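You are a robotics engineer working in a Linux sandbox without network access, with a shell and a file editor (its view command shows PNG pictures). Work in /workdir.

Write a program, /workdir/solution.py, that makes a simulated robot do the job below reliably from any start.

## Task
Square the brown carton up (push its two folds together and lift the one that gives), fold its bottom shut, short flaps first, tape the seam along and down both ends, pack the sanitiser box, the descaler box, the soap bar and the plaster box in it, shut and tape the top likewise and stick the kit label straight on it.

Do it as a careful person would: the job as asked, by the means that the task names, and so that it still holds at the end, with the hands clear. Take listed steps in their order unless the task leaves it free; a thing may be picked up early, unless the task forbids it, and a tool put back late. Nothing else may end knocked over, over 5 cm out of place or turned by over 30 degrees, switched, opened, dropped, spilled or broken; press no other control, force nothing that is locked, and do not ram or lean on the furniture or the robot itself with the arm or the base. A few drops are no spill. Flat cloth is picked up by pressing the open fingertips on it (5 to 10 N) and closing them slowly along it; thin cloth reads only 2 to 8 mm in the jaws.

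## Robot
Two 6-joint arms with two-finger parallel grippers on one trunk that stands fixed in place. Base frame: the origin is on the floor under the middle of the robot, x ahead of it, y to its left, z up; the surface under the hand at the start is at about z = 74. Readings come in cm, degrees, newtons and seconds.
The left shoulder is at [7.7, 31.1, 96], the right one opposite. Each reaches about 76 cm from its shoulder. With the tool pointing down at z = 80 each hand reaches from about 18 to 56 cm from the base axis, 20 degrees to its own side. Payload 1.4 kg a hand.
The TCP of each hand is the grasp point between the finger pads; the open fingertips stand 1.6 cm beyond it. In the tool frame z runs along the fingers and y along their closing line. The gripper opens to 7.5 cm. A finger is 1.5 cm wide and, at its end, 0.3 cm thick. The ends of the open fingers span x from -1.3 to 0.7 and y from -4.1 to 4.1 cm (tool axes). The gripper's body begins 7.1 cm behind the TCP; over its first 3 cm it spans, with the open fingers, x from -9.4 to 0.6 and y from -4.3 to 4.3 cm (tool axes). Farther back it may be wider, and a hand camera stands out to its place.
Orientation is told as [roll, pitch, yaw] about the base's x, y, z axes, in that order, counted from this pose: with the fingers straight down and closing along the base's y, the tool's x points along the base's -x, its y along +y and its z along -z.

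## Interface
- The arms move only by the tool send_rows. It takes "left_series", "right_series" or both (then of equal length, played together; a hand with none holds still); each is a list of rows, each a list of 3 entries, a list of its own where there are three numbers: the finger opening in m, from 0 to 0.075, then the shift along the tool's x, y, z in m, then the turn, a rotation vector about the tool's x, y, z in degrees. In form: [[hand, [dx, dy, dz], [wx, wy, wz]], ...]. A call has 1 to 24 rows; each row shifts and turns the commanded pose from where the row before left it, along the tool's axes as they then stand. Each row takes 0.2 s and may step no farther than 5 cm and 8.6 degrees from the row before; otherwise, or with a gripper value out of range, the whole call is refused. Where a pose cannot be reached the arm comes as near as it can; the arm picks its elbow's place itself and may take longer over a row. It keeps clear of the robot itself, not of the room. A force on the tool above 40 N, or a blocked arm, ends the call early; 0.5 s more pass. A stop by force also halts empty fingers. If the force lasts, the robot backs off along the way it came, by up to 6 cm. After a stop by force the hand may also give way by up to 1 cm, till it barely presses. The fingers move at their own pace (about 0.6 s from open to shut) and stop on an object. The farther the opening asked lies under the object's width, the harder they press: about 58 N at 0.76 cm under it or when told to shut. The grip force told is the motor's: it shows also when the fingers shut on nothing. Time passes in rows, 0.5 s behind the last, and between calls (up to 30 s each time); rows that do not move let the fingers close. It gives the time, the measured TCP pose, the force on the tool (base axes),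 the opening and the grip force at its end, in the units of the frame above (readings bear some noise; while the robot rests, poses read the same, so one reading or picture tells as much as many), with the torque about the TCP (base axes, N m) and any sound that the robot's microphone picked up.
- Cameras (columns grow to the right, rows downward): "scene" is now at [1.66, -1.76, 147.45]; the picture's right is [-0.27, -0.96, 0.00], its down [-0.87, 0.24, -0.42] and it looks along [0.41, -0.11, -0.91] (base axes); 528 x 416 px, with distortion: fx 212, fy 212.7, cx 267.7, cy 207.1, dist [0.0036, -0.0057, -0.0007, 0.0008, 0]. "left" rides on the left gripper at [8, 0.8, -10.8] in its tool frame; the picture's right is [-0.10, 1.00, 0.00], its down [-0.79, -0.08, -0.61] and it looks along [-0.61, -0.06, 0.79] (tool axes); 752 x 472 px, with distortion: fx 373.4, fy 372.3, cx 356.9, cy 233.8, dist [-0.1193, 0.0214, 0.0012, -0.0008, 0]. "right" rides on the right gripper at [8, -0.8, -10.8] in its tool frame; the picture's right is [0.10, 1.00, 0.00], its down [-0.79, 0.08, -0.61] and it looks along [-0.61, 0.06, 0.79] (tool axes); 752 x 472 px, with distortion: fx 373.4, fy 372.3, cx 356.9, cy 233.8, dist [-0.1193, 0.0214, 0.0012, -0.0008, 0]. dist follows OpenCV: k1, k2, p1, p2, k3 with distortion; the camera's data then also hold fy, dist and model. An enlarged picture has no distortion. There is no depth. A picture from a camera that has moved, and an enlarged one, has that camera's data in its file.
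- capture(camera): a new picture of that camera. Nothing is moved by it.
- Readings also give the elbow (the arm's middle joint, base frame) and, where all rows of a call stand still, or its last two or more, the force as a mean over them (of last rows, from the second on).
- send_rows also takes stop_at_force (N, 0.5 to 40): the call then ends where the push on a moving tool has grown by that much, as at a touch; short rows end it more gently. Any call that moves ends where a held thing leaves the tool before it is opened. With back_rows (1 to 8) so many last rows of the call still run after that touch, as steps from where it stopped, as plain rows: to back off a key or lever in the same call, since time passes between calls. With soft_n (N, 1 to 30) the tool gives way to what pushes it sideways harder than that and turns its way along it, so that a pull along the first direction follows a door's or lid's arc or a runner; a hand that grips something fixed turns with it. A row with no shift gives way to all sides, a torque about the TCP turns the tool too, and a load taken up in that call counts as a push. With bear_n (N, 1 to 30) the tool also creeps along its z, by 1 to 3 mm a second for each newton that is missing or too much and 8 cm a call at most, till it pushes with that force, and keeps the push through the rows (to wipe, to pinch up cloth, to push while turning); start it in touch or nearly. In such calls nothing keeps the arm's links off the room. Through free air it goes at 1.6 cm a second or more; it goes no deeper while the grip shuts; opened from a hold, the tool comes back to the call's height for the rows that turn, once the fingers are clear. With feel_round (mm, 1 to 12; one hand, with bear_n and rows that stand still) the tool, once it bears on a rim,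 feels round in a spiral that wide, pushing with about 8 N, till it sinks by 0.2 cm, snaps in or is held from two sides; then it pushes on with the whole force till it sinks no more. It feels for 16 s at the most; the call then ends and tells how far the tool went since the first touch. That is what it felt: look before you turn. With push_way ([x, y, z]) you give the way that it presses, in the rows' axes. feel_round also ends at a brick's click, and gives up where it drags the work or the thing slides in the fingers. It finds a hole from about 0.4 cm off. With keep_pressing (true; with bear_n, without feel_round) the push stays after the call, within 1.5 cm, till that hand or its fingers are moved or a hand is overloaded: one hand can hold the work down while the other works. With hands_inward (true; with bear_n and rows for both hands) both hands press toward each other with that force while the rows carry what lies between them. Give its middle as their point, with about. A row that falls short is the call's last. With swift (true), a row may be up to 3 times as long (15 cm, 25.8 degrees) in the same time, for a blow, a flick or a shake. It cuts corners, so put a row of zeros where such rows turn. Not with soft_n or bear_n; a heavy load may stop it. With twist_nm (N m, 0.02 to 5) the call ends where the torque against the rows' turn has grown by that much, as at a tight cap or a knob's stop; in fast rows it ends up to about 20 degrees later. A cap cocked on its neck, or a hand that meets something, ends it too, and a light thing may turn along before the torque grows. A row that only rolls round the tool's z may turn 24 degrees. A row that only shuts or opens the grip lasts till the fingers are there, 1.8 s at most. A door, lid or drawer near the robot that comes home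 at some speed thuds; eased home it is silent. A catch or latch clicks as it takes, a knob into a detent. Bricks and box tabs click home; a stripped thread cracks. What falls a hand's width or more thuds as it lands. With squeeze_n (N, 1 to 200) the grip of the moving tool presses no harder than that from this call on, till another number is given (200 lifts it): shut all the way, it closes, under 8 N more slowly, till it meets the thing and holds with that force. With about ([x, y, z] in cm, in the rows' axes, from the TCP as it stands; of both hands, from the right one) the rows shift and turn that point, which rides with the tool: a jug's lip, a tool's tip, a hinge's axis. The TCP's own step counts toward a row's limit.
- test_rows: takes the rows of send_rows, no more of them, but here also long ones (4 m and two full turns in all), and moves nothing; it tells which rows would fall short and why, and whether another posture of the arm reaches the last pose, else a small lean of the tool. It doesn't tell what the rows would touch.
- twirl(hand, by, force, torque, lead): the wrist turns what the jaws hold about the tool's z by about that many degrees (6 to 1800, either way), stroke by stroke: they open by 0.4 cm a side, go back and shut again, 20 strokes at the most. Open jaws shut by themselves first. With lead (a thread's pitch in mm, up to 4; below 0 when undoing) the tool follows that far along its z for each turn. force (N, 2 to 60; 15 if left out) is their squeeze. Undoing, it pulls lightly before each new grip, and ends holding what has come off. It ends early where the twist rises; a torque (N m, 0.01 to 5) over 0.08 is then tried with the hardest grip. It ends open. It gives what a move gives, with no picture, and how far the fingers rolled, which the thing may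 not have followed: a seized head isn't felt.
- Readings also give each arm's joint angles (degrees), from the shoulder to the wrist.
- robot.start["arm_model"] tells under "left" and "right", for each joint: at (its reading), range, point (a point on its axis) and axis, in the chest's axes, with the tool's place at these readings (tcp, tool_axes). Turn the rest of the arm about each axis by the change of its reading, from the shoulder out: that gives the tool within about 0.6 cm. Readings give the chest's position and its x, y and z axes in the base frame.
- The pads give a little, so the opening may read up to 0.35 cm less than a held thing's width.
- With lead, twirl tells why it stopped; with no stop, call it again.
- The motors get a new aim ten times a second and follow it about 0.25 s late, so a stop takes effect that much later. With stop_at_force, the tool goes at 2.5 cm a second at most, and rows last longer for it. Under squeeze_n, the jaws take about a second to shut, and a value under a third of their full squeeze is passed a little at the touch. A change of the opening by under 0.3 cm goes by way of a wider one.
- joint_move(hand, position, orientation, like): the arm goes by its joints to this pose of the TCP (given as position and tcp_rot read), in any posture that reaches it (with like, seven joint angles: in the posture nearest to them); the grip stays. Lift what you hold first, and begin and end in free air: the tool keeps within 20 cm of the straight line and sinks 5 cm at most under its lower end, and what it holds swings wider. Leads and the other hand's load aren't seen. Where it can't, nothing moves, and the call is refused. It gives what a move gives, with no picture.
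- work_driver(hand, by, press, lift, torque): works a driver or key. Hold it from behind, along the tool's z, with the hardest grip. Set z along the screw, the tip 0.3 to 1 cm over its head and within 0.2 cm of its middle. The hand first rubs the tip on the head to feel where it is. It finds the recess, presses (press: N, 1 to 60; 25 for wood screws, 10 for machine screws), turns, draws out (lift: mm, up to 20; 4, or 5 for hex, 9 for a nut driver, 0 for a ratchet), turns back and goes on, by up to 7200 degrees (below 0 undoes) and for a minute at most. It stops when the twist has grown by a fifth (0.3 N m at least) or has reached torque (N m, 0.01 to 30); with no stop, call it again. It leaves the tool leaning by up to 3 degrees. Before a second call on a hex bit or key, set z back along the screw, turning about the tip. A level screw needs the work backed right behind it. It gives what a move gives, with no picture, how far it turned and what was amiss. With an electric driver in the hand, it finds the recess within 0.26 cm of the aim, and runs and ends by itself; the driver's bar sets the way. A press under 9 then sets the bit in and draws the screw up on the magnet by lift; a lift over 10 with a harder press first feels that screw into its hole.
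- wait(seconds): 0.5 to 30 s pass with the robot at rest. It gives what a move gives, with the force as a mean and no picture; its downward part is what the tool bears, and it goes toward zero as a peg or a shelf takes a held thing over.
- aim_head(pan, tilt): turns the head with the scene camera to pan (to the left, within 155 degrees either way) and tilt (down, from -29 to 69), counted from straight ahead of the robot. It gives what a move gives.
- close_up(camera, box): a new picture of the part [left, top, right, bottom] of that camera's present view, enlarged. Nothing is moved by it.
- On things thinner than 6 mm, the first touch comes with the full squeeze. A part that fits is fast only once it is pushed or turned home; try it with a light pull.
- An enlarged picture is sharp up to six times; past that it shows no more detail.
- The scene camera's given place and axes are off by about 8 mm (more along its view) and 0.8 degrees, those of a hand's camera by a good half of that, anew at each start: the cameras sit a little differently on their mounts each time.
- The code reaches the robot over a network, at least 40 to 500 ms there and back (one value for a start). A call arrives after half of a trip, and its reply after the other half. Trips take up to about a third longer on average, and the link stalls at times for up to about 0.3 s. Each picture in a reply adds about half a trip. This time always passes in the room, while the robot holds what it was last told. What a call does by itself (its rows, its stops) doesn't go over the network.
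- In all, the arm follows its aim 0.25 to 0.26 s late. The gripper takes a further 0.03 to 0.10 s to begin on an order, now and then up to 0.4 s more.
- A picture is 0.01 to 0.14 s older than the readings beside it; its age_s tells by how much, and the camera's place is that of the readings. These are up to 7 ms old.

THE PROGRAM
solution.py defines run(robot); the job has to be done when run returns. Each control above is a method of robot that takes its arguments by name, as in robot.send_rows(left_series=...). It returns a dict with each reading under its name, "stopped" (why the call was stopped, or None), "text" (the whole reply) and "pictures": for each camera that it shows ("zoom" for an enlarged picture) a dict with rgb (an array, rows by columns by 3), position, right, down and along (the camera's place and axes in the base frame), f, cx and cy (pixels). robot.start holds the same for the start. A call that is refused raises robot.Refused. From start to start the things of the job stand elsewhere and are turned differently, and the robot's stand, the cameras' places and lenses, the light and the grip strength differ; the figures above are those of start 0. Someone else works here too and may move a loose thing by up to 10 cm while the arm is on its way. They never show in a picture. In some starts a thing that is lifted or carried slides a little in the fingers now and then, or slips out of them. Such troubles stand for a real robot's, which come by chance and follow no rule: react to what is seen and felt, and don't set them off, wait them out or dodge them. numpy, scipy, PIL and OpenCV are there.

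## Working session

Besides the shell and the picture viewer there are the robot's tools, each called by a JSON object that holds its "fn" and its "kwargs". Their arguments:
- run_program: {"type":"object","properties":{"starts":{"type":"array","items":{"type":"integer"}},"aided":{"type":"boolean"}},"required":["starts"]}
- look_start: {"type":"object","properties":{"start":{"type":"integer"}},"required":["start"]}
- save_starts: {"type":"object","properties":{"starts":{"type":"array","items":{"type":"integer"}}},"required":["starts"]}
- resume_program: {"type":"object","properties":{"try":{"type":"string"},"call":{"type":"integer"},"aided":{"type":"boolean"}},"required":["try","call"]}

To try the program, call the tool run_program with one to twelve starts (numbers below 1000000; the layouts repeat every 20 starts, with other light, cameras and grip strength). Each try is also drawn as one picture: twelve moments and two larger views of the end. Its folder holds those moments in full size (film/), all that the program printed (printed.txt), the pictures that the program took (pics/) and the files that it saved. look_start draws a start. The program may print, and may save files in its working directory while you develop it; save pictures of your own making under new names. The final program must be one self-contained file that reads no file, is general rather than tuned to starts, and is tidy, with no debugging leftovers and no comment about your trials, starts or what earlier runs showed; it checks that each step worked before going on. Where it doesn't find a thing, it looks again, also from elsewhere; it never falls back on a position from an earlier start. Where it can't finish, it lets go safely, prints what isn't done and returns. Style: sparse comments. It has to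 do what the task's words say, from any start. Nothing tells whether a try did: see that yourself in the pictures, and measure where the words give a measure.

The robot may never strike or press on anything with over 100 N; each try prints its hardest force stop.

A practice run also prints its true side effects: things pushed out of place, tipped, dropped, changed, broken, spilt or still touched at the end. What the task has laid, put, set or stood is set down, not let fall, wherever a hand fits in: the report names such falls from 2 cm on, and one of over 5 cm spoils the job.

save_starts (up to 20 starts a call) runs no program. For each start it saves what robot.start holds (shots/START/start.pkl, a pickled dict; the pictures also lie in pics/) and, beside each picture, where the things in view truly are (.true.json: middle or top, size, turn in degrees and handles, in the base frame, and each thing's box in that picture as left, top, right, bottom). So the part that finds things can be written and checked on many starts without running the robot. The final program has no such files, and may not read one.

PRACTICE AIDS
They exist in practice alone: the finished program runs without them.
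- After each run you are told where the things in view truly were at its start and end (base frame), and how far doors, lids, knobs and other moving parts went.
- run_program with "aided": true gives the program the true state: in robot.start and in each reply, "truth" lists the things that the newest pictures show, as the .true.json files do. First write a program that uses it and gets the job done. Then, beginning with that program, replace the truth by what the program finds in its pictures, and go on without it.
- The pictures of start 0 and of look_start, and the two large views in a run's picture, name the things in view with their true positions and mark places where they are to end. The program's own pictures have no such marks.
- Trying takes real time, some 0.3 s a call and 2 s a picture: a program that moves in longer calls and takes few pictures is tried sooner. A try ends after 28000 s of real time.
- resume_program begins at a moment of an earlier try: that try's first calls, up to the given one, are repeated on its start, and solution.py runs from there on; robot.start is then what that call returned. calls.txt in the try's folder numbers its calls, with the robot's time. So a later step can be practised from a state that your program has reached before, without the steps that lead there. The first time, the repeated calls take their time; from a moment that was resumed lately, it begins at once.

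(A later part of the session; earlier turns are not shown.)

```bash
cd /workdir; cat src/e_things.py src/f_watch.py
```

```text
# ---------------------------------------------------------------- the carton

NEAR, PORT, FAR, STARBOARD = range(4)
LYING, INVERTED, UPRIGHT = 'lying', 'inverted', 'upright'
LONG, SHORT, FLAP = 10.17, 7.17, 7.15


class Carton(Place):
    """The carton about its middle: u along its long walls, corner the angle between two walls, and the
    flaps' angles (0 straight, 90 shut) at the end that is up or, when it lies, to the right of u."""

    def __init__(self, stance, values):
        super().__init__(values[:2], values[2])
        self.stance, self.values = stance, np.array(values, float)
        self.corner, self.flaps = values[3], self.values[4:]
        self.axes = self.R @ Rx(90 * (stance == LYING))
        height = {LYING: 0.3 + SHORT * sin(self.corner), INVERTED: 12.2, UPRIGHT: 5.25}[stance]
        self.middle = self.o + height * Z
        self.rim = height + 5.05
        self.top = self.rim + 0.25

    def changed(self, place=None, corner=None, flaps=(), stance=None):
        values = self.values.copy()
        if place:
            values[:3] = *place.o[:2], place.yaw
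        if corner:
            values[3] = corner
        for side, angle in dict(flaps).items():
            values[4 + side] = angle
        return Carton(stance or self.stance, values)

    def panels(self):
        """Four walls and their flaps, each as a corner and its two sides."""
        s, t = LONG * X, SHORT * vec(cos(self.corner), sin(self.corner), 0)
        corners = [-s - t, t - s, s + t, s - t, -s - t]
        panels = []
        for side, angle in enumerate(self.flaps):
            first, run = corners[side], corners[side + 1] - corners[side]
            way, rim = unit(run), 4.7 + 0.35 * (side % 2)
            inward = vec(way[1], -way[0], 0)
            panels += [(first - 5.05 * Z, run, (5.05 + rim) * Z),
                       (first + 0.35 * way + rim * Z, run - 0.7 * way, FLAP * (inward * sin(angle) + Z * cos(angle)))]
            if self.stance != UPRIGHT:
                panels.append((first + 0.35 * way - 5.05 * Z, run - 0.7 * way, (5.05 - rim - FLAP) * Z))
        panels = np.array(panels) @ self.axes.T
        panels[:, 0] += self.middle
        return panels

    def solids(self, panels=None):
        panels = self.panels() if panels is None else panels
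        normals = np.cross(panels[:, 1], panels[:, 2])
        normals *= 0.18 / np.linalg.norm(normals, axis=1, keepdims=True)
        faces = np.array([(1, 0, 0), (1, 1, 0), (1, 0, 1), (1, 1, 1)]) @ panels
        return np.concatenate([faces + normals[:, None], faces - normals[:, None]], axis=1)

    def blocks(self):
        return [Block(first + (a + b) / 2, frame(np.cross(a, b), a), vec(norm(a) / 2, norm(b) / 2, 0.2))
                for first, a, b in self.panels()]

    def lines(self, eye, panels):
        """Points on the panels' edges that show from the eye, each with its piece of the edge."""
        t = (np.arange(7) + 0.5) / 7
        mix = np.array([(1, a, b) for a, b in zip(np.r_[t, 0 * t, 0 * t + 1], np.r_[0 * t + 1, t, t])])
        points = (mix @ panels).reshape(-1, 3)
        ways = panels[:, [1] * 7 + [2] * 14].reshape(-1, 3) / 7
        rays = (eye - points) / np.linalg.norm(eye - points, axis=1, keepdims=True)
        dual = np.linalg.inv(np.stack([panels[:, 1], panels[:, 2], np.cross(panels[:, 1], panels[:, 2])], axis=1))
        start, slope = (points - panels[:, :1]) @ dual, rays @ dual
        reach = -start[..., 2] / (slope[..., 2] + 1e-12)
        hit = start[..., :2] + reach[..., None] * slope[..., :2]
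        shown = ~((reach > 0.45) & (abs(hit - 0.5) < 0.5).all(axis=2)).any(axis=0)
        return points[shown], ways[shown]


class CartonFit:
    """Fits the carton's outline and edges to one picture."""

    STEPS = vec(0.7, 0.7, 3, 3, 8, 8, 8, 8)

    def __init__(self, view):
        self.view = view
        self.card, self.tape = view.tint(CARD), view.tint(TAPE)
        self.evidence = (2 * self.card + self.tape - 1) * view.clear
        self.strength = view.edges()

    def score(self, carton):
        panels = carton.panels()
        strength, length = self.strength(*carton.lines(self.view.eye, panels))
        outline = self.view.total(self.evidence, carton.solids(panels)) / self.view.scale(carton.middle) ** 2
        return outline + 0.8 * (strength - 0.3) @ length

    def polish(self, carton, free, rounds=2):
        def made(x):
            values = carton.values.copy()
            values[free] = x
            return Carton(carton.stance, values)
        return made(climb(lambda x: self.score(made(x)), carton.values[free], self.STEPS[free], rounds))

    def search(self, guess, yaws):
        """The guess at each of these yaws, laid over the largest patch of card."""
        z = guess.middle[2]
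        return [Carton(guess.stance, self.view.centred(lambda pose: Carton(guess.stance, pose).solids(),
                                                       np.r_[0, 0, yaw, guess.values[3:]], pixels, z))
                for _, pixels in self.view.blobs(self.card, z, 3.5)[:1] for yaw in yaws]

    def fit(self, guess, flaps=(), corners=(), yaws=()):
        """The best fit; flaps tells for each flap that may have moved the range of its angle."""
        flaps = dict(flaps)
        guesses = [guess.changed(corner=corner) for corner in corners] or [guess]
        guesses += [found for one in guesses for found in self.search(one, yaws)]
        best = max((self.polish(one, [0, 1, 2], 1) for one in sorted(guesses, key=self.score)[-3:]), key=self.score)
        free = [0, 1, 2] + ([3] if best.corner > 10 else []) + [4 + side for side in flaps]
        for _ in range(2):
            for side, (low, high) in flaps.items():
                best = max((best.changed(flaps={side: angle}) for angle in np.arange(low, high + 1, 5)), key=self.score)
            best = self.polish(best, free)
        return best

    def match(self, carton):
        """How much of the fitted outline is card, and how much of the card round it is in that outline."""
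        brown, solids = np.maximum(self.card, self.tape), carton.solids()
        inside = self.view.total(self.card * self.view.clear, solids)
        around = self.view.total(self.card * self.view.clear, [carton.middle + 1.25 * (s - carton.middle) for s in solids]
                                 + list(solids))
        return min(self.view.share(brown, solids), inside / max(1, around))


# ---------------------------------------------------------------- the other things

GOODS = {'sanitiser box': (GREEN, vec(8.2, 4.6, 3.6)), 'descaler box': (RED, vec(7.8, 4.4, 3.0)),
         'soap bar': (ORANGE, vec(7.5, 4.6, 2.6)), 'plaster box': (BLUE, vec(7.0, 4.2, 2.8))}
CIRCLE = np.array([(cos(a), sin(a), 0) for a in range(0, 360, 15)])
GUN_HANDLE = cuboid(vec(0.1, 0, 0), np.eye(3), vec(6.2, 1.1, 1.5))
GUN_ROLL = np.vstack([vec(12.7, 2.6, w) + 5.4 * CIRCLE for w in (-2.4, 2.4)])
GUN_ROLLER = vec(23.3, -3.2, 0)
GUN_HEIGHT = 2.9
LABEL = np.array([(a, b, 0) for a in (-4.5, 4.5) for b in (-3, 3)], float)
LABEL_HEIGHT = 7.5
BOARD = 0.8


class Good(Place):
    """One of the goods, lying with its length along u at some height over the table."""

    def __init__(self, name, origin, yaw, floor):
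        super().__init__(origin, yaw)
        self.name, self.floor, self.size = name, floor, GOODS[name][1]
        self.middle = self(0, 0, floor + self.size[2] / 2)
        self.shape = Block(self.middle, self.R, self.size / 2)


def fit_outline(view, mask, solids_of, pixels, z, yaws, core_of=None):
    """The x, y and yaw at which solids best hold a patch of a mask and their core is best filled by it,
    and how well that is so."""
    core_of = core_of or solids_of
    inside, outside = mask * view.clear, (1 - mask) * view.clear

    def score(pose):
        return view.total(inside, solids_of(pose)) - view.total(outside, core_of(pose))
    start = max((view.centred(solids_of, vec(0, 0, yaw), pixels, z) for yaw in yaws), key=score)
    pose = climb(score, start, (0.5, 0.5, 4), 3)
    return pose, min(view.share(mask, core_of(pose)), view.total(inside, solids_of(pose)) / len(pixels))


def find_flat(view):
    """The flat carton; the slots between its flaps tell which way round it lies."""
    fit = CartonFit(view)
    carton = fit.fit(Carton(LYING, (0, 0, 0, 3.5, 0, 0, 0, 0)), yaws=range(0, 180, 10))

    def slots(one):
        lines = np.array([[one(a, side * b, 1.1) for side in (-1, 1) for b in range(6, 12)]
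                          for a in np.arange(-3.8, -1.9, 0.1)])
        return view.sample(view.light, lines).mean(axis=1).min()
    carton = fit.polish(min(carton, carton.changed(Place(carton.o, wrap(carton.yaw + 180))), key=slots), [0, 1, 2])
    return carton if fit.match(carton) > 0.85 else None


def find_gun(view):
    """The place of the gun's handle, with u toward its roller."""
    def solids(pose):
        return [vec(*pose[:2], TABLE + GUN_HEIGHT) + part @ Rz(pose[2]).T for part in (GUN_HANDLE, GUN_ROLL)]
    mask = np.maximum(view.tint(RED), view.tint(TAPE))
    for area, pixels in view.blobs(mask, TABLE + GUN_HEIGHT, 1.5)[:2]:
        if area > 60:
            pose, match = fit_outline(view, mask, solids, pixels, TABLE + GUN_HEIGHT, range(0, 360, 10))
            if match > 0.8 and view.share(view.tint(RED), solids(pose)[:1]) > 0.7:
                return Place(pose, wrap(pose[2]))
    return None


def find_good(view, name, floor):
    colour, size = GOODS[name]
    z = TABLE + floor + size[2]

    def corners(pose):
        return cuboid(*Good(name, pose, pose[2], floor).shape)
    best = (0.8, None)
    for area, pixels in view.blobs(view.tint(colour), z, 2.6):
        mask = view.patch(pixels) * view.clear
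        if 8 < area < 70 and (mask * (view.saturation < 0.2) * (view.value > GREY)).sum() > 0.06 * mask.sum():
            pose, match = fit_outline(view, mask, lambda pose: [corners(pose)], np.argwhere(mask)[:, ::-1], z,
                                      range(0, 180, 15), lambda pose: [corners(pose)[1::2]])
            best = max(best, (match, Good(name, pose, pose[2], floor)), key=lambda pair: pair[0])
    return best[1]


def feeders(view):
    """The slate blue patches that could be the label's feeder."""
    mask = view.tint(SLATE) * (view.value < 0.38)
    return [pixels for area, pixels in view.blobs(mask, TABLE + LABEL_HEIGHT, 0.8, 0.8) if 30 < area < 260]


def fit_label(view, sheet, z, dip=0.0):
    """The x, y and yaw of a label that shows at these pixels, and how well it fits them."""
    mask = view.patch(sheet) * view.clear
    return fit_outline(view, mask, lambda pose: [vec(*pose[:2], z) + LABEL @ (Rz(pose[2]) @ Ry(dip)).T],
                       np.argwhere(mask)[:, ::-1], z, range(-90, 90, 10))


def find_label(view):
    """The place of the label on its feeder, with u from its free end into the feeder."""
    z = TABLE + LABEL_HEIGHT
    for pixels in feeders(view):
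        feeder = view.patch(pixels)
        paper = step(view.light - np.percentile(view.light[feeder > 0], 95) + 0.22, 0.1) * (view.saturation < 0.2)
        near = cv2.dilate(feeder, np.ones((int(6 * view.scale(view.lift(pixels[0], z))),) * 2))
        for area, sheet in view.blobs(paper * near, z, 1.2, 1.5):
            if 30 < area < 80:
                pose, match = fit_label(view, sheet, z)
                inward = bearing(view.lift(pixels.mean(axis=0), z - 1)[:2] - pose[:2])
                if match > 0.75:
                    return Place(pose, wrap(inward + wrap(pose[2] - inward, 180)))
    return None


def find_step(view, places, half):
    """Of these places, the one along whose v the table's plane most clearly turns brighter toward u."""
    across = np.linspace(-half, half, 40)[:, None]

    def contrast(place):
        near, far = (place(a, 0) + across * place.v for a in (-0.7, 0.7))
        seen = view.sample(view.clear, near) * view.sample(view.clear, far)
        return np.mean(seen * np.clip(view.sample(view.light, far) - view.sample(view.light, near), -0.2, 0.2))
    best = max(places, key=contrast)
    return best if contrast(best) > 0.06 else None


def find_edge(view, carton):
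    """The table's front edge; the robot's own stand hides one that is very near."""
    places = [Place((x, carton.o[1]), yaw) for x in np.arange(20, carton.o[0] - 7, 0.5) for yaw in range(-6, 7, 2)]
    return (places and find_step(view, places, 30)) or Place((19, 0), 0)


def find_wall(view, gun):
    """The foot of the wall to the right of the gun; where none shows, one is taken to be near."""
    places = [Place((60, y), yaw) for y in gun.o[1] - np.arange(14, 45, 0.5) for yaw in range(-96, -83, 2)]
    return find_step(view, places, 14) or Place((60, gun.o[1] - 25), -90)


def find_leaflet(view):
    """The middle of the foot of the leaflet that stands on the table, found by its drawings of cartons."""
    drawings = [view.lift(pixels, TABLE) for area, pixels in view.blobs(view.tint((27, 14, 0.3, 2, 9)), TABLE, 1, 1.2)
                if 12 < area < 130]
    if len(drawings) < 2:
        return None
    lowest = sorted(drawings, key=lambda points: points[:, 0].min())[:2]
    x, y = lowest[0][:, 0].min(), 0.93 * np.mean([points[:, 1].mean() for points in lowest])
    places = [Place((x - back, y), yaw) for back in np.arange(-3, 9, 0.5) for yaw in range(-30, 31, 2)]
    return find_step(view, places, 16) or Place((x - 4, y), 0)


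FINGERTIP = np.array([(x, y * thick, z) for z, thick, back in ((1.3, 0.3, -0.5), (-1.4, 0.65, -3.0))
                      for x in (0.6, back) for y in (-1, 1)])


def find_fingertip(view, p, R, within):
    """The pixel at which the TCP of a shut hand shows, or None."""
    scale = view.scale(p)
    finger = view.cover([p + FINGERTIP @ R.T])
    rim = np.ones((int(0.7 * scale) | 1,) * 2, np.uint8)
    rows, columns = np.indices(finger.shape)
    column, row = view.project(p + 1.6 * R[:, 2])
    near = np.hypot(rows - row, columns - column) < 2.2 * scale
    outside, inside = (cv2.dilate(finger, rim) - finger) * near, (finger - cv2.erode(finger, rim)) * near
    left, top, width, height = cv2.boundingRect(outside)
    kernel = (outside / outside.sum() - inside / inside.sum())[top:top + height, left:left + width]
    dark = step(np.log(0.27) - view.light, 0.5) * step(0.3 - view.saturation, 0.15)
    score = cv2.matchTemplate((1 - dark).astype(np.float32), kernel.astype(np.float32), cv2.TM_CCORR)
    rows, columns = np.indices(score.shape)
    score[np.hypot(rows - top, columns - left) > within * scale] = 0
    _, best, _, at = cv2.minMaxLoc(score)
    return view.project(p) + at - (left, top) if best > 0.3 else None


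# ---------------------------------------------------------------- looking

class Watcher(Mover):
    """The robot with its cameras and what it has last seen."""

    PARK = {LEFT: Way(vec(25, 47, 103), Rz(30) @ DOWN), RIGHT: Way(vec(25, -47, 103), Rz(-30) @ DOWN)}
    PLATE = cuboid(vec(0, 0, 86), np.eye(3), vec(16.5, 31, 3.5))
    HAND_EYE, HAND_GAZE = vec(8, 0, -10.8), frame(vec(-0.61, 0, 0.79), X)
    REGIONS = [(vec(46, -14, TABLE), vec(28, 56, 0)), (vec(42, 16, TABLE), vec(24, 32, 4)),
               (vec(50, -52, TABLE), vec(26, 40, 0))]

    def __init__(self, robot):
        super().__init__(robot)
        self.mount, self.white, self.whole = np.zeros(6), 255.0, None
        self.carton = self.gun = self.label = self.edge = None
        self.goods = {}
        self.match = 1.0

    def park(self, *names):
        for name in names or HANDS:
            if norm(self.hands[name].goal.p - self.PARK[name].p) > 0.5:
                self.travel(name, self.PARK[name], step=4)

    def look(self, centre, half):
        """An enlarged picture from the head, with the robot itself blanked out."""
        box = self.whole.box(cuboid(centre, np.eye(3), half * np.ones(3)))
        view = View(self.call('close_up', camera='scene', box=box)['pictures']['zoom'], self.mount, self.white)
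        view.hide([self.PLATE])
        for name, hand in self.hands.items():
            shoulder, elbow = hand.arm.chain(hand.q)[0][:2]
            view.hide(balls=self.balls(name, hand.q, hand.opening) + vec(0, 0, 0, 1.1))
            view.hide(balls=np.c_[np.linspace(shoulder, elbow, 6), np.full(6, 5.5)])
        return view

    def glance(self, name, target):
        """A picture from a hand's camera, taken from above a point."""
        eye = vec(np.clip(target[0] - 6, 28, 42), target[1], TABLE + 34)
        axes = [frame(target - eye, X) @ Rz(roll) @ self.HAND_GAZE.T for roll in range(0, 360, 30)]
        ways = [Way(eye - R @ self.HAND_EYE, R, grip=7.5) for R in axes]
        self.travel(name, self.choose(name, ways, lambda way: [way]), hold=2)
        height, width = self.robot.start['pictures'][name]['rgb'].shape[:2]
        picture = self.call('close_up', camera=name, box=[0, 0, width, height])['pictures']['zoom']
        self.park(name)
        return View(picture, white=white_of(picture['rgb']))

    def sweep(self):
        """Pictures of the whole table, first from the head and then from the hands."""
        self.park()
        for region in self.REGIONS:
            yield self.look(*region)
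        for name, x, y in (LEFT, 30, 5), (LEFT, 50, 10), (LEFT, 36, 32), (RIGHT, 42, -20), (RIGHT, 42, -52):
            yield self.glance(name, vec(x, y, TABLE))

    def seek(self, what, find, half, last=None, views=()):
        """Finds a thing where it last was or else anywhere on the table, and then looks at it closely."""
        found = find(self.look(last.o + 3 * Z, half)) if last else None
        if found and norm(found.o - last.o) < 3:
            return found
        for view in itertools.chain(views, self.sweep()):
            found = find(view)
            if found:
                return find(self.look(found.o + 3 * Z, half)) or found
        raise Trouble(f'the {what} was not found')

    def calibrate(self):
        """Corrects the head camera's pose until it shows the fingertips where the arms tell they are."""
        seen = []
        for spots in (((38, 26, 87), (34, -44, 87)), ((44, 8, 87), (42, -22, 87)), ((36, 0, 94), (36, -30, 95)),
                      ((42, 18, 92), (42, -36, 87)), ((32, 12, 87), (32, -18, 90))):
            self.move(hold=2, **{name: hand.swing(tip(vec(*spot), frame(vec(0.1, 0.75 * hand.arm.side, -1), -X), grip=0))
                                 for (name, hand), spot in zip(self.hands.items(), spots)})
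            for hand in self.hands.values():
                view = self.look(hand.fingertip, vec(6, 6, 0))
                pixel = find_fingertip(view, hand.p, hand.R, 3.5)
                if pixel is not None:
                    seen.append((view, pixel, hand.p))

            def misses(mount):
                return np.concatenate([(view.remount(mount).project(p) - pixel) / view.scale(p) / 0.25
                                       for view, pixel, p in seen] + [mount / vec(0.6, 0.6, 0.9, 0.7, 0.7, 0.7)])
            self.mount = optimize.least_squares(misses, self.mount, loss='soft_l1').x
            if (np.hypot(*misses(self.mount)[:-6].reshape(-1, 2).T) < 2.5).sum() >= 6:
                break
        if len(seen) < 4:
            raise Trouble('the fingertips were not found in the pictures')

    def survey(self):
        self.move(**{name: hand.swing(self.PARK[name]) for name, hand in self.hands.items()})
        self.call('aim_head', pan=-12, tilt=60)
        picture = self.call('capture', camera='scene')['pictures']['scene']
        self.white = white_of(picture['rgb'])
        self.whole = View(picture)
        self.calibrate()
        self.whole.remount(self.mount)
        self.park()
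        table, left, right = (self.look(*region) for region in self.REGIONS)
        self.see_flat([table])
        self.see_gun([right, table])
        self.see_label([left, table])
        for name in GOODS:
            self.see_good(name, BOARD, [left, table])
        self.edge = find_edge(table, self.carton)
        self.things['wall'] = [find_wall(right, self.gun).block((0, 30), (-80, 80), (0, 120))]
        table.hide([cuboid(block.centre, block.R, block.half + 1.5) for key in ('carton', 'gun', *GOODS)
                    for block in self.things[key]])
        leaflet = find_leaflet(table)
        if leaflet:
            axes = leaflet.R @ Ry(22)
            self.things['leaflet'] = [Block(leaflet.o + axes @ vec(5, 0, 15), axes, vec(5, 22.5, 16))]

    def keep(self, carton):
        self.carton, self.things['carton'] = carton, carton.blocks()
        return carton

    def see_flat(self, views=()):
        self.match = 0.95
        return self.keep(self.seek('flat carton', find_flat, vec(21, 21, 0), self.carton, views))

    def see_carton(self, *guesses, flaps=(), corners=()):
        """Fits the carton anew, as whichever of the guesses suits it best."""
        guesses = guesses or [self.carton]
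        for half, turns in (19, (0,)), (32, range(-80, 100, 20)):
            fit = CartonFit(self.look(guesses[0].middle, vec(half, half, 6)))
            carton = max((fit.fit(guess, flaps, corners, guess.yaw + vec(*turns)) for guess in guesses), key=fit.score)
            self.match = fit.match(carton)
            if self.match > 0.86:
                return self.keep(carton) if half < 20 else self.refit(carton, flaps)
            self.park()
        raise Trouble('the carton does not look as it should')

    def refit(self, carton, flaps):
        return self.keep(CartonFit(self.look(carton.middle, vec(19, 19, 6))).fit(carton, flaps))

    def confirm_carton(self):
        """Just before a touch: the carton must still be where it was seen."""
        fit = CartonFit(self.look(self.carton.middle, vec(21, 21, 6)))
        if fit.match(self.carton) < self.match - 0.07:
            now = fit.fit(self.carton, yaws=[self.carton.yaw])
            if norm(now.o - self.carton.o) > 1.2 or abs(now.yaw - self.carton.yaw) > 6:
                raise Trouble('the carton has been moved')

    def confirm(self, what, find, place, half):
        """Just before a grasp: a thing that shows must not be elsewhere than it was."""
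        now = find(self.look(place.o + 3 * Z, half + vec(8, 8, 0)))
        if now and norm(now.o - place.o) > 1.5:
            raise Trouble(f'the {what} has been moved')

    def keep_gun(self, gun):
        self.gun = gun
        self.things['gun'] = [gun.block((-6.2, 7), (-1.5, 1.5), (0, 4.6)), gun.block((7, 18.2), (-3, 8), (0, 5.8)),
                              gun.block((18, 24.6), (-4.6, 1), (0, 5.4))]
        return gun

    def see_gun(self, views=()):
        return self.keep_gun(self.seek('tape gun', find_gun, vec(20, 20, 0), self.gun, views))

    def see_label(self, views=()):
        self.label = self.seek('label', find_label, vec(12, 12, 5), self.label, views)
        self.things['feeder'] = [self.label.block((-2.2, 9.8), (-6, 6), (0, LABEL_HEIGHT))]
        return self.label

    def keep_good(self, good):
        self.goods[good.name], self.things[good.name] = good, [good.shape]
        return good

    def see_good(self, name, floor, views=()):
        return self.keep_good(self.seek(name, lambda view: find_good(view, name, floor), vec(9, 9, 0),
                                        self.goods.get(name), views))


class Worker(Watcher):
    """Tries steps again, with the hands brought clear in between."""

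    def __init__(self, robot):
        super().__init__(robot)
        self.rescue = None

    def insist(self, step, *arguments, tries=3):
        for attempt in range(1, tries + 1):
            try:
                return step(*arguments)
            except Trouble as trouble:
                print(f"{step.__name__.replace('_', ' ')}, try {attempt}: {trouble}")
                self.back_off()
        raise Trouble(f"'{step.__name__.replace('_', ' ')}' failed {tries} times")

    def back_off(self):
        """Sets down what is carried, lets go and parks, as far as each of these can be done."""
        rescue, self.rescue = self.rescue, None
        for action, *arguments in ((self.relax,), (rescue or self.relax,), (self.withdraw, LEFT), (self.withdraw, RIGHT),
                                   (self.park, LEFT), (self.park, RIGHT)):
            with contextlib.suppress(Trouble):
                action(*arguments)

    def relax(self):
        self.move(step=1.5, **{name: Way(hand.p, hand.R, 0 * Z if hand.goal.force[2] < 0 else hand.goal.force * Z)
                               for name, hand in self.hands.items()})

    def withdraw(self, name):
        hand = self.hands[name]
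        self.loads[name] = self.loads[name][:0]
        if self.clearance(name, [hand.q], hand.opening, ('arm', 'stand')).min() < 4:
            self.set_grip(name, min(7.5, hand.opening + 1.5))
            self.move(step=1.5, **{name: Way(hand.p - 6 * hand.R[:, 2] + 2 * Z)})

    def go(self, name, ways, **options):
        self.move(**{name: ways}, **options)
```

```bash
cd /workdir; cat src/g_tube.py; cat dev/dbg.py dev/runner.py tools/go.sh tools/dry.py dev/off.py
```

```text
# ---------------------------------------------------------------- from the flat carton to a standing tube

def left_fold(flat):
    return Place(flat(-LONG - 7, 0), flat.yaw)


class Squarer(Worker):
    """Squares the flat carton up and stands it on its top end."""

    FLAT = Place((46, -17), -82)
    HOLDING = Rz(-45) @ Ry(-30) @ DOWN

    def __init__(self, robot):
        super().__init__(robot)
        self.spot = None

    def room(self, points, skip=()):
        """How near points come to the things, the board under the goods included."""
        board = [Block(good.o, good.R, good.size / 2 + vec(2.4, 2.4, 0)) for good in self.goods.values()
                 if good.floor == BOARD and good.name in self.things]
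        points = np.reshape(points, (-1, 3))
        near = gaps(np.c_[points, np.zeros(len(points))], board).min() if board else np.inf
        return min(near, self.gap(points, skip))

    def inside(self, points):
        """How far the outermost of these points lies behind the table's front edge."""
        return self.edge.local(points)[..., 0].min()

    @staticmethod
    def wedge(at):
        way = Rz(-20) @ at.v
        return lean(way, 50, Rz(90) @ way)

    def flat_ease(self, flat):
        """How freely a flat carton that lay here could be squared up."""
        at, skip = left_fold(flat), ('table', 'carton', 'arm')
        free = min(5 * self.inside(at(22, -14.5)), 5 * self.room(flat.outline((-17.3, 17.3), (-12.2, 12.2)), skip) + 2)
        if free < -10:
            return free - 20
        left = [tip(at(17, 1, 1), self.HOLDING), tip(at(17.3, -10.2, 0.3), self.wedge(at)),
                tip(at(12, -14, 8), self.wedge(at))]
        right = [tip(at(22, -13.7, 0), lean(at.v, 0, -at.u)), tip(at(22, -12, 0), lean(at.v, 38, -at.u)),
                 tip(at(35.5, -4, 0), lean(-at.u, 20, -at.v)), tip(at(8, -4, 8), lean(-at.u, 20, -at.v))]
        return min(free, self.ease(LEFT, left, skip), self.ease(RIGHT, right, skip))

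    def best_flat(self):
        places = [Place((x, y), yaw) for x in range(36, 51, 2) for y in range(-36, -7, 2) for yaw in (-92, -83, -74)]
        return max(places, key=lambda place: min(9, self.flat_ease(place)) - 0.1 * norm(place.o - self.FLAT.o)
                   - 0.1 * abs(place.yaw - self.FLAT.yaw))

    def lay_out(self):
        """Slides the flat carton to where both hands can work on it."""
        self.park()
        self.see_flat()
        goal = self.best_flat()
        for _ in range(6):
            if abs(wrap(self.carton.yaw - self.FLAT.yaw)) < 16 and self.flat_ease(self.carton) > min(
                    7, self.flat_ease(goal) - 4):
                return
            self.slide(goal)
            self.see_flat()
        if norm(self.carton.o - goal.o) > 2.5 or abs(wrap(self.carton.yaw - goal.yaw)) > 8:
            raise Trouble('the flat carton does not slide into place')

    def slide(self, goal):
        """One stroke toward a place, with two fingertips pressed on the flat carton."""
        flat, skip = self.carton, ('table', 'carton', 'arm')

        def path(bulge):
            return [Place(place.o + bulge * sin(180 * t), place.yaw) for t in np.linspace(0, 1, 13)
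                    for place in [flat.toward(goal, t)]]

        def free(bulge):
            gap = [min(self.room(place.outline((-17.3, 17.3), (-12.2, 12.2)), skip), self.inside(place.o) - 8, 2)
                   for place in path(bulge)]
            return min(gap[2:-1]) + np.mean(gap) - 0.03 * norm(bulge)
        places = path(max((vec(x, y, 0) for x in range(-12, 7, 3) for y in range(-9, 10, 3)), key=free))
        places = [place for place in places if abs(place.yaw - flat.yaw) < 58]
        middle = places[len(places) // 2]

        def ways(name, spot, angle, press=0.0):
            toward = middle(*spot) - self.hands[name].arm.base
            R = lean(vec(*toward[:2], 0) + 25 * self.hands[name].arm.side * Y, angle, -X)
            points = [place(*spot, 0.9) for place in places]
            drags = [0.45 * press * unit(b - a + 1e-9) for a, b in zip(points, points[1:])]
            return [tip(point, R, drag - press * Z, 0) for point, drag in zip(points, [ZERO] + drags)]

        def worth(name, spot, angle):
            track = ways(name, spot, angle)
            return (min(10, self.ease(name, track[::3] + track[-1:], skip), 3 * self.inside([w.p for w in track]) - 3)
                    - 0.08 * angle - 0.25 * norm(middle(*spot) - middle.o + 8 * self.hands[name].arm.side * Y))
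        spots = [(a, b) for a in (-14, -10, -6, 2, 6, 10, 14) for b in (-9, -4, 0, 4, 9)]
        best = {name: {spot: max((worth(name, spot, angle), angle) for angle in (20, 30, 42)) for spot in spots}
                for name in HANDS}
        pairs = [(a, b) for a in spots for b in spots if (middle(*a) - middle(*b))[1] > 11
                 and all((place(*a) - place(*b))[1] > 8 for place in places)]
        pair = max(pairs, key=lambda pair: min(best[LEFT][pair[0]][0], best[RIGHT][pair[1]][0])
                   + 0.2 * (best[LEFT][pair[0]][0] + best[RIGHT][pair[1]][0]))
        tracks = {name: ways(name, spot, best[name][spot][1], 7) for name, spot in zip(HANDS, pair)}
        for name, track in tracks.items():
            self.travel(name, Way(track[0].p + 3 * Z, track[0].R, grip=0))
        self.confirm_carton()
        self.move(step=1, hold=1, **{name: [Way(track[0].p), track[0]] for name, track in tracks.items()})
        self.move(step=1.2, hold=2, **{name: track[1:] for name, track in tracks.items()})
        self.move(step=1.5, **{name: [Way(hand.p), Way(hand.p + 5 * Z)] for name, hand in self.hands.items()})
        self.keep(flat.changed(places[-1]))
        self.park()

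    def crack(self):
        """Bends the upper long flap of the bottom end up, so that a finger can pin the one below it."""
        self.lay_out()
        at = left_fold(self.carton)
        push = unit(at(17, 1) - at(22, -12))

        def hold(force):
            return tip(at(17, 1, 1.2), self.HOLDING, -11 * Z - force * push)

        def finger(b, z, angle, force=ZERO):
            return tip(at(22, b, z), lean(at.v, angle, -at.u), force, 0)

        def lifting(angle):
            along, up = np.interp(angle, (0, 35, 65), (5, 3, 2)), np.interp(angle, (0, 13, 80), (0, 3.5, 7))
            force = along * (push * cos(angle) - Z * sin(angle)) + up * (push * sin(angle) + Z * cos(angle))
            return finger(-5 - 6.8 * cos(angle), 0.3 + 6.8 * sin(angle), 38, force)
        self.travel(LEFT, tip(at(17, 1, 4), self.HOLDING, grip=0))
        self.travel(RIGHT, finger(-13.7, 3, 0), hold=2)
        self.settle(*HANDS)
        self.confirm_carton()
        self.move(left=tip(at(17, 1, 1), self.HOLDING), right=finger(-13.7, 0, 0, -Z), step=1)
        self.move(left=[hold(0), hold(3)], step=0.7)
        self.move(right=[finger(-12.3, 0, 0, -Z), finger(-12.2, 0, 0, 3 * push - Z)], step=0.5)
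        self.move(right=finger(-11.9, 0, 38, 5 * push), step=1)
        self.move(right=[lifting(angle) for angle in (6, 13, 20, 28, 36, 44)], step=0.7)
        self.call('wait', seconds=3)
        self.move(right=finger(-12.5, 3.6, 38), step=1)
        self.move(left=[tip(at(17, 1, 1), self.HOLDING), tip(at(10, 0, 8), self.HOLDING)],
                  right=tip(at(25, -14, 8), lean(at.v, 25, -at.u)), step=2)
        self.park()
        if self.see_carton(self.carton.changed(flaps={PORT: -25}), flaps={PORT: (-60, 0)}).flaps[PORT] > -14:
            raise Trouble('the flap did not come up')

    def square(self):
        """Pins the lower layer, pushes the right fold toward the left one and lifts it, past square and back."""
        self.park()
        carton = self.see_carton(flaps={PORT: (-60, 0)}, corners=(3.5, 25, 50, 70, 90))
        if carton.corner > 80:
            return
        at = Place(carton(-10 - SHORT * cos(carton.corner), 0), carton.yaw)
        wedge, push = self.wedge(at), unit(at(17.3, -9) - at(34, -4))

        def pin(force=ZERO):
            return tip(at(17.3, -10.2, 0.3), wedge, force - 12 * Z)

        def leaning(angle):
            return lean(-at.u, angle, -at.v)

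        def lifting(angle, effort=1.0):
            up, along = push * sin(angle) + Z * cos(angle), push * cos(angle) - Z * sin(angle)
            force = np.interp(angle, (0, 45, 90), (5, 4, 1)) * along + np.interp(angle, (0, 25, 135), (1, 3, 4)) * up
            if angle < 95:
                point = at(20 + 14 * cos(angle) + np.interp(angle, (0, 60), (0, 0.4)), -4,
                           0.35 + 14 * sin(angle) - np.interp(angle, (0, 15, 90), (0.5, 1, 1.5)))
            else:
                point = at(20 + 12.5 * cos(angle) + 0.6 * sin(angle), -4, 0.35 + 12.5 * sin(angle) - 0.6 * cos(angle))
            return tip(point, leaning(np.interp(angle, (0, 60, 100), (20, 10, 20))), effort * force, 0)
        if carton.corner < 12:
            first = [tip(at(35.5, -4, 4), leaning(20), grip=0), tip(at(35.5, -4, 0.1), leaning(20)),
                     tip(at(34, -4, 0.1), leaning(20), 5 * push)]
        else:
            start = lifting(carton.corner, 0)
            first = [start._replace(p=start.p + 3 * at.u + 2 * Z), start._replace(p=start.p + at.u), start]
        self.travel(LEFT, tip(at(12, -14, 8), wedge, grip=0))
        self.travel(RIGHT, first[0])
        self.move(left=tip(at(17, -13.5, 2.2), wedge), right=first[0])
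        self.settle(*HANDS)
        self.confirm_carton()
        self.move(left=[tip(at(17.3, -10.2, 1), wedge), pin(10 * Z)], right=first[1], step=1)
        self.move(left=pin(), step=1)
        self.move(left=pin(-3 * push), right=first[2], step=0.5)
        self.move(right=[lifting(angle) for angle in (10, 25, 45, 65, 85, 100, 115, 128, 137) if angle > carton.corner],
                  step=0.8)
        self.call('wait', seconds=5)
        self.move(right=[lifting(angle, 0) for angle in (128, 115, 100, 85, 75)], step=0.8)
        self.move(left=[tip(at(17.3, -10.2, 0.6), wedge), tip(at(16, -15, 4), wedge)], step=1)
        self.keep(carton.changed(Place(at(10, 0), at.yaw), 90))
        self.park()
        if self.see_carton(flaps={PORT: (-60, 0)}, corners=(3.5, 25, 50, 70, 90, 105)).corner < 80:
            raise Trouble('the carton has not come square')

    def choose_spot(self):
        """Where the carton will stand: in good reach of both hands, with room round it."""
        def worth(spot):
            skip = ('carton', 'gun', 'stand')
            free = min(self.room(spot.outline((-12, 12), (-9, 9)), skip) - 1,
                       self.gap(spot.outline((-14, 4), (-9, 15), 5), skip),
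                       self.gap(spot.outline((0, 20), (-4, 4), 8), skip),
                       self.inside(spot(-7.5, 0)))
            return 3 * min(free, 1.5) - 0.3 * norm(spot.o - vec(43, -18, TABLE))
        spots = [Place((x, y), np.interp(y, (-26, -17), (-31, -24))) for x in range(38, 49) for y in range(-27, -14)]
        self.spot = max(spots, key=worth)

    def stand(self):
        """Takes the tube by its bent flap and stands it, bottom end up, on the spot."""
        self.park()
        standing = Carton(INVERTED, (*self.spot.o[:2], self.spot.yaw, 90, *self.carton.flaps))
        guesses = [self.carton, standing if self.carton.stance == LYING else self.carton.changed(stance=LYING)]
        tube = self.see_carton(*guesses, flaps={PORT: (-60, 0)})
        if tube.stance == INVERTED:
            return
        out = Z * cos(tube.flaps[PORT]) - Y * sin(tube.flaps[PORT])
        pinch = vec(-2 + SHORT * cos(tube.corner), SHORT, 5.05) + 4.6 * out
        corners = cuboid(ZERO, np.eye(3), vec(10.4, 7.4, 12.2))

        def poses(lift):
            between = []
            for t in np.linspace(0, 1, 9):
                place = tube.toward(standing, t)
                R = place.R @ Rx(90 - 90 * t)
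                between.append((place(0, 0, lift - (corners @ R[2]).min()), R))
            return [(tube.middle, tube.axes)] + between + [(standing.middle, standing.axes)]
        path = max(map(poses, (2, 4, 6, 9)),
                   key=lambda path: min(1.5, self.room([p + corners @ R.T for p, R in path[2:-2]], ('carton',))))

        def ways(slant):
            axes = frame(X * sin(slant) - out * cos(slant), -X)
            held = [Way(p + R @ pinch, R @ axes, grip=0) for p, R in path]
            return ([held[0]._replace(p=held[0].p - 6 * held[0].R[:, 2], grip=4)] + held
                    + [held[-1]._replace(p=held[-1].p - 5 * held[-1].R[:, 2], grip=3)])
        name, slant = max(itertools.product(HANDS, (60, 50, 40, 30, 20, 0)),
                          key=lambda option: self.ease(option[0], ways(option[1]), ('carton', 'arm')))
        before, first, *carried, last, after = ways(slant)
        self.travel(name, before)
        self.confirm_carton()
        self.go(name, first._replace(grip=4), step=1.5, hold=2)
        self.settle(name)
        self.set_grip(name, 0, squeeze_n=200)
        self.go(name, carried, step=2, hold=2)
        self.settle(name)
        self.go(name, raised(last, -0.4), step=0.7, hold=2)
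        self.set_grip(name, 3)
        self.go(name, after, step=1.5)
        self.keep(standing)
        self.park()
        if self.see_carton(standing, tube, flaps={PORT: (-60, 0)}).stance != INVERTED:
            raise Trouble('the tube does not stand')
# development only: logging wrapper round the program's classes
import json, glob, pickle, os, numpy as np
np.set_printoptions(precision=2,suppress=True,linewidth=190)
def load(ns):
    for f in sorted(glob.glob('/workdir/src/*.py')): exec(compile(open(f).read(),f,'exec'),ns)
    Body,rotvec=ns['Body'],ns['rotvec']
    log=open('log.txt','w'); rec=open('rec.jsonl','w')
    def P(*a): print(*a,file=log,flush=True)
    play=Body.play
    def play2(s,plans,**o):
        s.heard=[]; ok=play(s,plans,**o); r=s.reply
        for n,pl in plans.items():
            h=s.hands[n]; w=pl[-1][0]
            print(json.dumps({'h':n,'q':h.q.tolist(),'goal':h.arm.solve(w.p,w.R)[0].tolist(),'cmd':h.arm.solve(*pl[-1][1])[0].tolist(),'F':w.force.tolist(),'ok':ok}),file=rec,flush=True)
            if ns.get('VERBOSE',True) or not ok or 'snap' in ' '.join(s.heard): P(n[0].upper(),r['clock'],w.p.round(1),'err',(h.p-w.p).round(1),rotvec(h.R@w.R.T).round(),'F',h.force.round(),'o',h.opening,(r['stopped'] or '')[:260],' '.join(s.heard))
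        return ok
    Body.play=play2
    def zoom(s,P_,w,cam='scene'):
        if os.getcwd()=='/tmp/dry': return
        p=s.robot.start['pictures'].get(cam) if cam=='scene' and not hasattr(s,'view') else None
        p=p or getattr(s,'view',None) if cam=='scene' else s.robot.capture(camera=cam)['pictures'][cam]
        if p is None: p=s.view=s.robot.capture(camera=cam)['pictures'][cam]
        d=np.array(P_)-p['position']; z=d@p['along']
        u,v=p['cx']+p['f']*(d@p['right'])/z, p['cy']+p['f']*(d@p['down'])/z
        H,W=p['rgb'].shape[:2]; hh=w*H/W
        u=min(max(u,w),W-w); v=min(max(v,hh),H-hh)
        return s.call('close_up',camera=cam,box=[int(u-w),int(v-hh),int(u+w),int(v+hh)])
    def truth(s,show=True):
        T={t['name'].replace('brown carton','').strip() or 'C':t for t in s.reply.get('truth') or []}
        c=T.get('C')
        if show: P('   T',c and (c['centre'],c['yaw'],c['tilt']),' '.join(''.join(w[0] for w in n.split())+'=%.0f'%t['now'] for n,t in T.items() if 'now' in t))
        return T
    states={}
    call=Body.call
    def call2(s,c,**k):
        r=call(s,c,**k); s.heard=getattr(s,'heard',[])+[l[7:] for l in r.get('text','').split('\n') if l.startswith('heard')]; [P('   !',l[:200]) for l in r.get('text','').split('\n') if l and c=='send_rows' and 'joints allow' not in l and 'stops so far' not in l and 'stopped in' not in l and not l.startswith(('heard','clock','left_','right_','chest','head'))]; s.clock=r.get('clock',getattr(s,'clock',0)); s.full=r if 'clock' in r else getattr(s,'full',r); return r
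    Body.call=call2
    def mark(s,name,**extra):
        key=(s.clock,tuple(s.left.p),tuple(s.right.p))
        states[key]=({n:(tuple(h.goal),h.command,h.lead,h.grip) for n,h in s.hands.items()},extra)
        pickle.dump(states,open('states.pkl','wb')); pickle.dump({k:v for k,v in s.full.items() if k!='pictures'}|{'pictures':s.robot.start['pictures']},open(name+'.pkl','wb')); P('MARK',name,s.clock)
    init=Body.__init__
    def init2(s,robot):
        init(s,robot); r=robot.start; s.extra={}
        if r['clock']>0:
            for f in sorted(glob.glob('/workdir/runs/*/states.pkl'),key=os.path.getmtime,reverse=True):
                for key,(st,extra) in pickle.load(open(f,'rb')).items():
                    if abs(key[0]-r['clock'])<3 and np.allclose(key[1]+key[2],r['left_position']+r['right_position'],atol=.4):
                        for n,(g,c,l,gr) in st.items():
                            h=s.hands[n]; h.goal,h.command,h.lead,h.grip=ns['Way'](*g),c,l,gr
                        s.extra=extra; P('resumed',f); return
            P('NO STATE FOUND')
    Body.__init__=init2; Body.mark=mark
    ns['tip']=ns.get('tip') or (lambda p,R,F=np.zeros(3),g=None,off=np.zeros(3): ns['Way'](np.array(p,float)-R@(1.4*ns['Z']+off),R,np.array(F,float),np.cross(R@(1.4*ns['Z']+off),F),g))
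    M=ns['Mover']; route=M.route
    def route2(s,n,way,skip=()):
        r=route(s,n,way,skip)
        if s.least<0: P('   route',n,way.p.round(),'gap',round(s.least,1),[w.p.round().tolist() for w in r[::3]] if s.least<-1 else '')
        return r
    M.route=route2
    Body.zoom=zoom; Body.truth=truth; ns['P']=P
def pose(T,th=None):
    "tube centre and axes [S,A,U] fitted to the parts in view"
    if os.environ.get('BOX'):
        from scipy.spatial.transform import Rotation
        x,y,z,yaw,end=map(float,os.environ['BOX'].split(','))
        return np.array([x,y,z]),Rotation.from_euler('xz',[90*end,yaw],degrees=True).as_matrix()
    L={'front bottom flap':(0,-5.05,-7.17),'back bottom flap':(0,-5.05,7.17),'left bottom flap':(-10.17,-4.7,0),'right bottom flap':(10.17,-4.7,0)}
    L.update({k.replace('bottom','top'):(v[0],-v[1],v[2]) for k,v in list(L.items())})
    a=[v for k,v in L.items() if k in T]; w=[T[k]['pivot'] for k in L if k in T]
    for k,v in {'C':(0,0,-7.17),'back wall':(0,0,7.17),'left wall':(-10.17,0,0),'right wall':(10.17,0,0)}.items():
        if k in T: a.append(v); w.append(T[k]['centre'])
    a,w=np.array(a,float),np.array(w,float)
    from scipy.spatial.transform import Rotation
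    R=Rotation.align_vectors(w-w.mean(0),a-a.mean(0))[0].as_matrix()
    return w.mean(0)-R@a.mean(0),R
import sys,os
sys.path.insert(0,'/workdir/dev')
import dbg; dbg.load(globals())
exec(open('/workdir/dev/flow.py').read())
exec(open('/workdir/dev/collect.py').read())
STAGES='@STAGES@'.split()
def run(robot):
    global VERBOSE
    b=Mover(robot)
    for name in STAGES:
        VERBOSE=False; P("==",name)
        try: globals()[name](b)
        except Trouble as t:
            P("TROUBLE",t)
            if os.getcwd()=="/tmp/dry": print("TROUBLE",name,t)
            return
        b.mark(name,**b.extra)
#!/bin/bash
# go.sh "stages": write solution.py for these stages
sed "s/@STAGES@/$1/" /workdir/dev/runner.py > /workdir/solution.py
import sys,pickle,runpy,os,json,numpy as np
sys.path.insert(0,'/workdir/dev')
from kin import *
class Mock:
    Refused=RuntimeError
    def __init__(s,st):
        s.start=st; s.r=dict(st); s.c={h:(V(*st[h+'_position']),ori(*st[h+'_tcp_rot'])) for h in('left','right')}
    def send_rows(s,left_series=None,right_series=None,**kw):
        s.r=dict(s.r)
        for h,rows in(('left',left_series),('right',right_series)):
            if not rows: continue
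            p,R=s.c[h]
            for g,d,w in rows:
                assert np.linalg.norm(d)<=.05 and np.linalg.norm(w)<=8.6 and 0<=g<=.075,(g,d,w)
                p=p+R@np.array(d)*100; R=R@rotv(w)
            s.c[h]=(p,R); s.r[h+'_position']=p.tolist(); s.r[h+'_tcp_rot']=rpy(R).tolist(); s.r[h+'_opening']=g*100
        s.r['stopped']=None
        return s.r
    def close_up(s,**k): return dict(s.r,pictures={'zoom':s.start['pictures']['scene']})
    def __getattr__(s,n): return lambda **k: s.r
a=sys.argv[1]
st=pickle.load(open(f'/workdir/shots/{a}/start.pkl' if a.isdigit() else a,'rb'))
if a.isdigit(): st['truth']=json.load(open(f'/workdir/shots/{a}/pics/000_scene.true.json'))['things']
for t in st['truth']:
    if a.isdigit() and 'back bottom' in t['name']: t['now']=-22
os.makedirs('/tmp/dry',exist_ok=True); os.chdir('/tmp/dry')
runpy.run_path('/workdir/solution.py')['run'](Mock(st)); print('dry ok')
# offline helpers: exec(open('dev/off.py').read())
import sys,os,glob,pickle,json,time
for f in sorted(glob.glob('/workdir/src/*.py')): exec(compile(open(f).read(),f,'exec'))
np.set_printoptions(precision=2,suppress=True,linewidth=170)
def datas():
    for f in sorted(glob.glob('/workdir/runs/094_*/data.pkl')): yield f.split('start')[1].split('/')[0],pickle.load(open(f,'rb'))
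def show(ims,cols,w=None,name='a'):
    ims=[i if i.ndim==3 else np.dstack([i]*3) for i in ims]; ims=[i if i.dtype==np.uint8 else (np.clip(i,0,1)*255).astype(np.uint8) for i in ims]
    w=w or 1400//cols; ims=[cv2.resize(i,(w,w*i.shape[0]//i.shape[1]),interpolation=cv2.INTER_AREA) for i in ims]; h=max(i.shape[0] for i in ims)
    S=np.zeros((h*((len(ims)+cols-1)//cols),w*cols,3),np.uint8)
    for n,i in enumerate(ims): S[n//cols*h:n//cols*h+i.shape[0],n%cols*w:n%cols*w+w]=i
    cv2.imwrite(f'/workdir/view/{name}.png',S[...,::-1])
```

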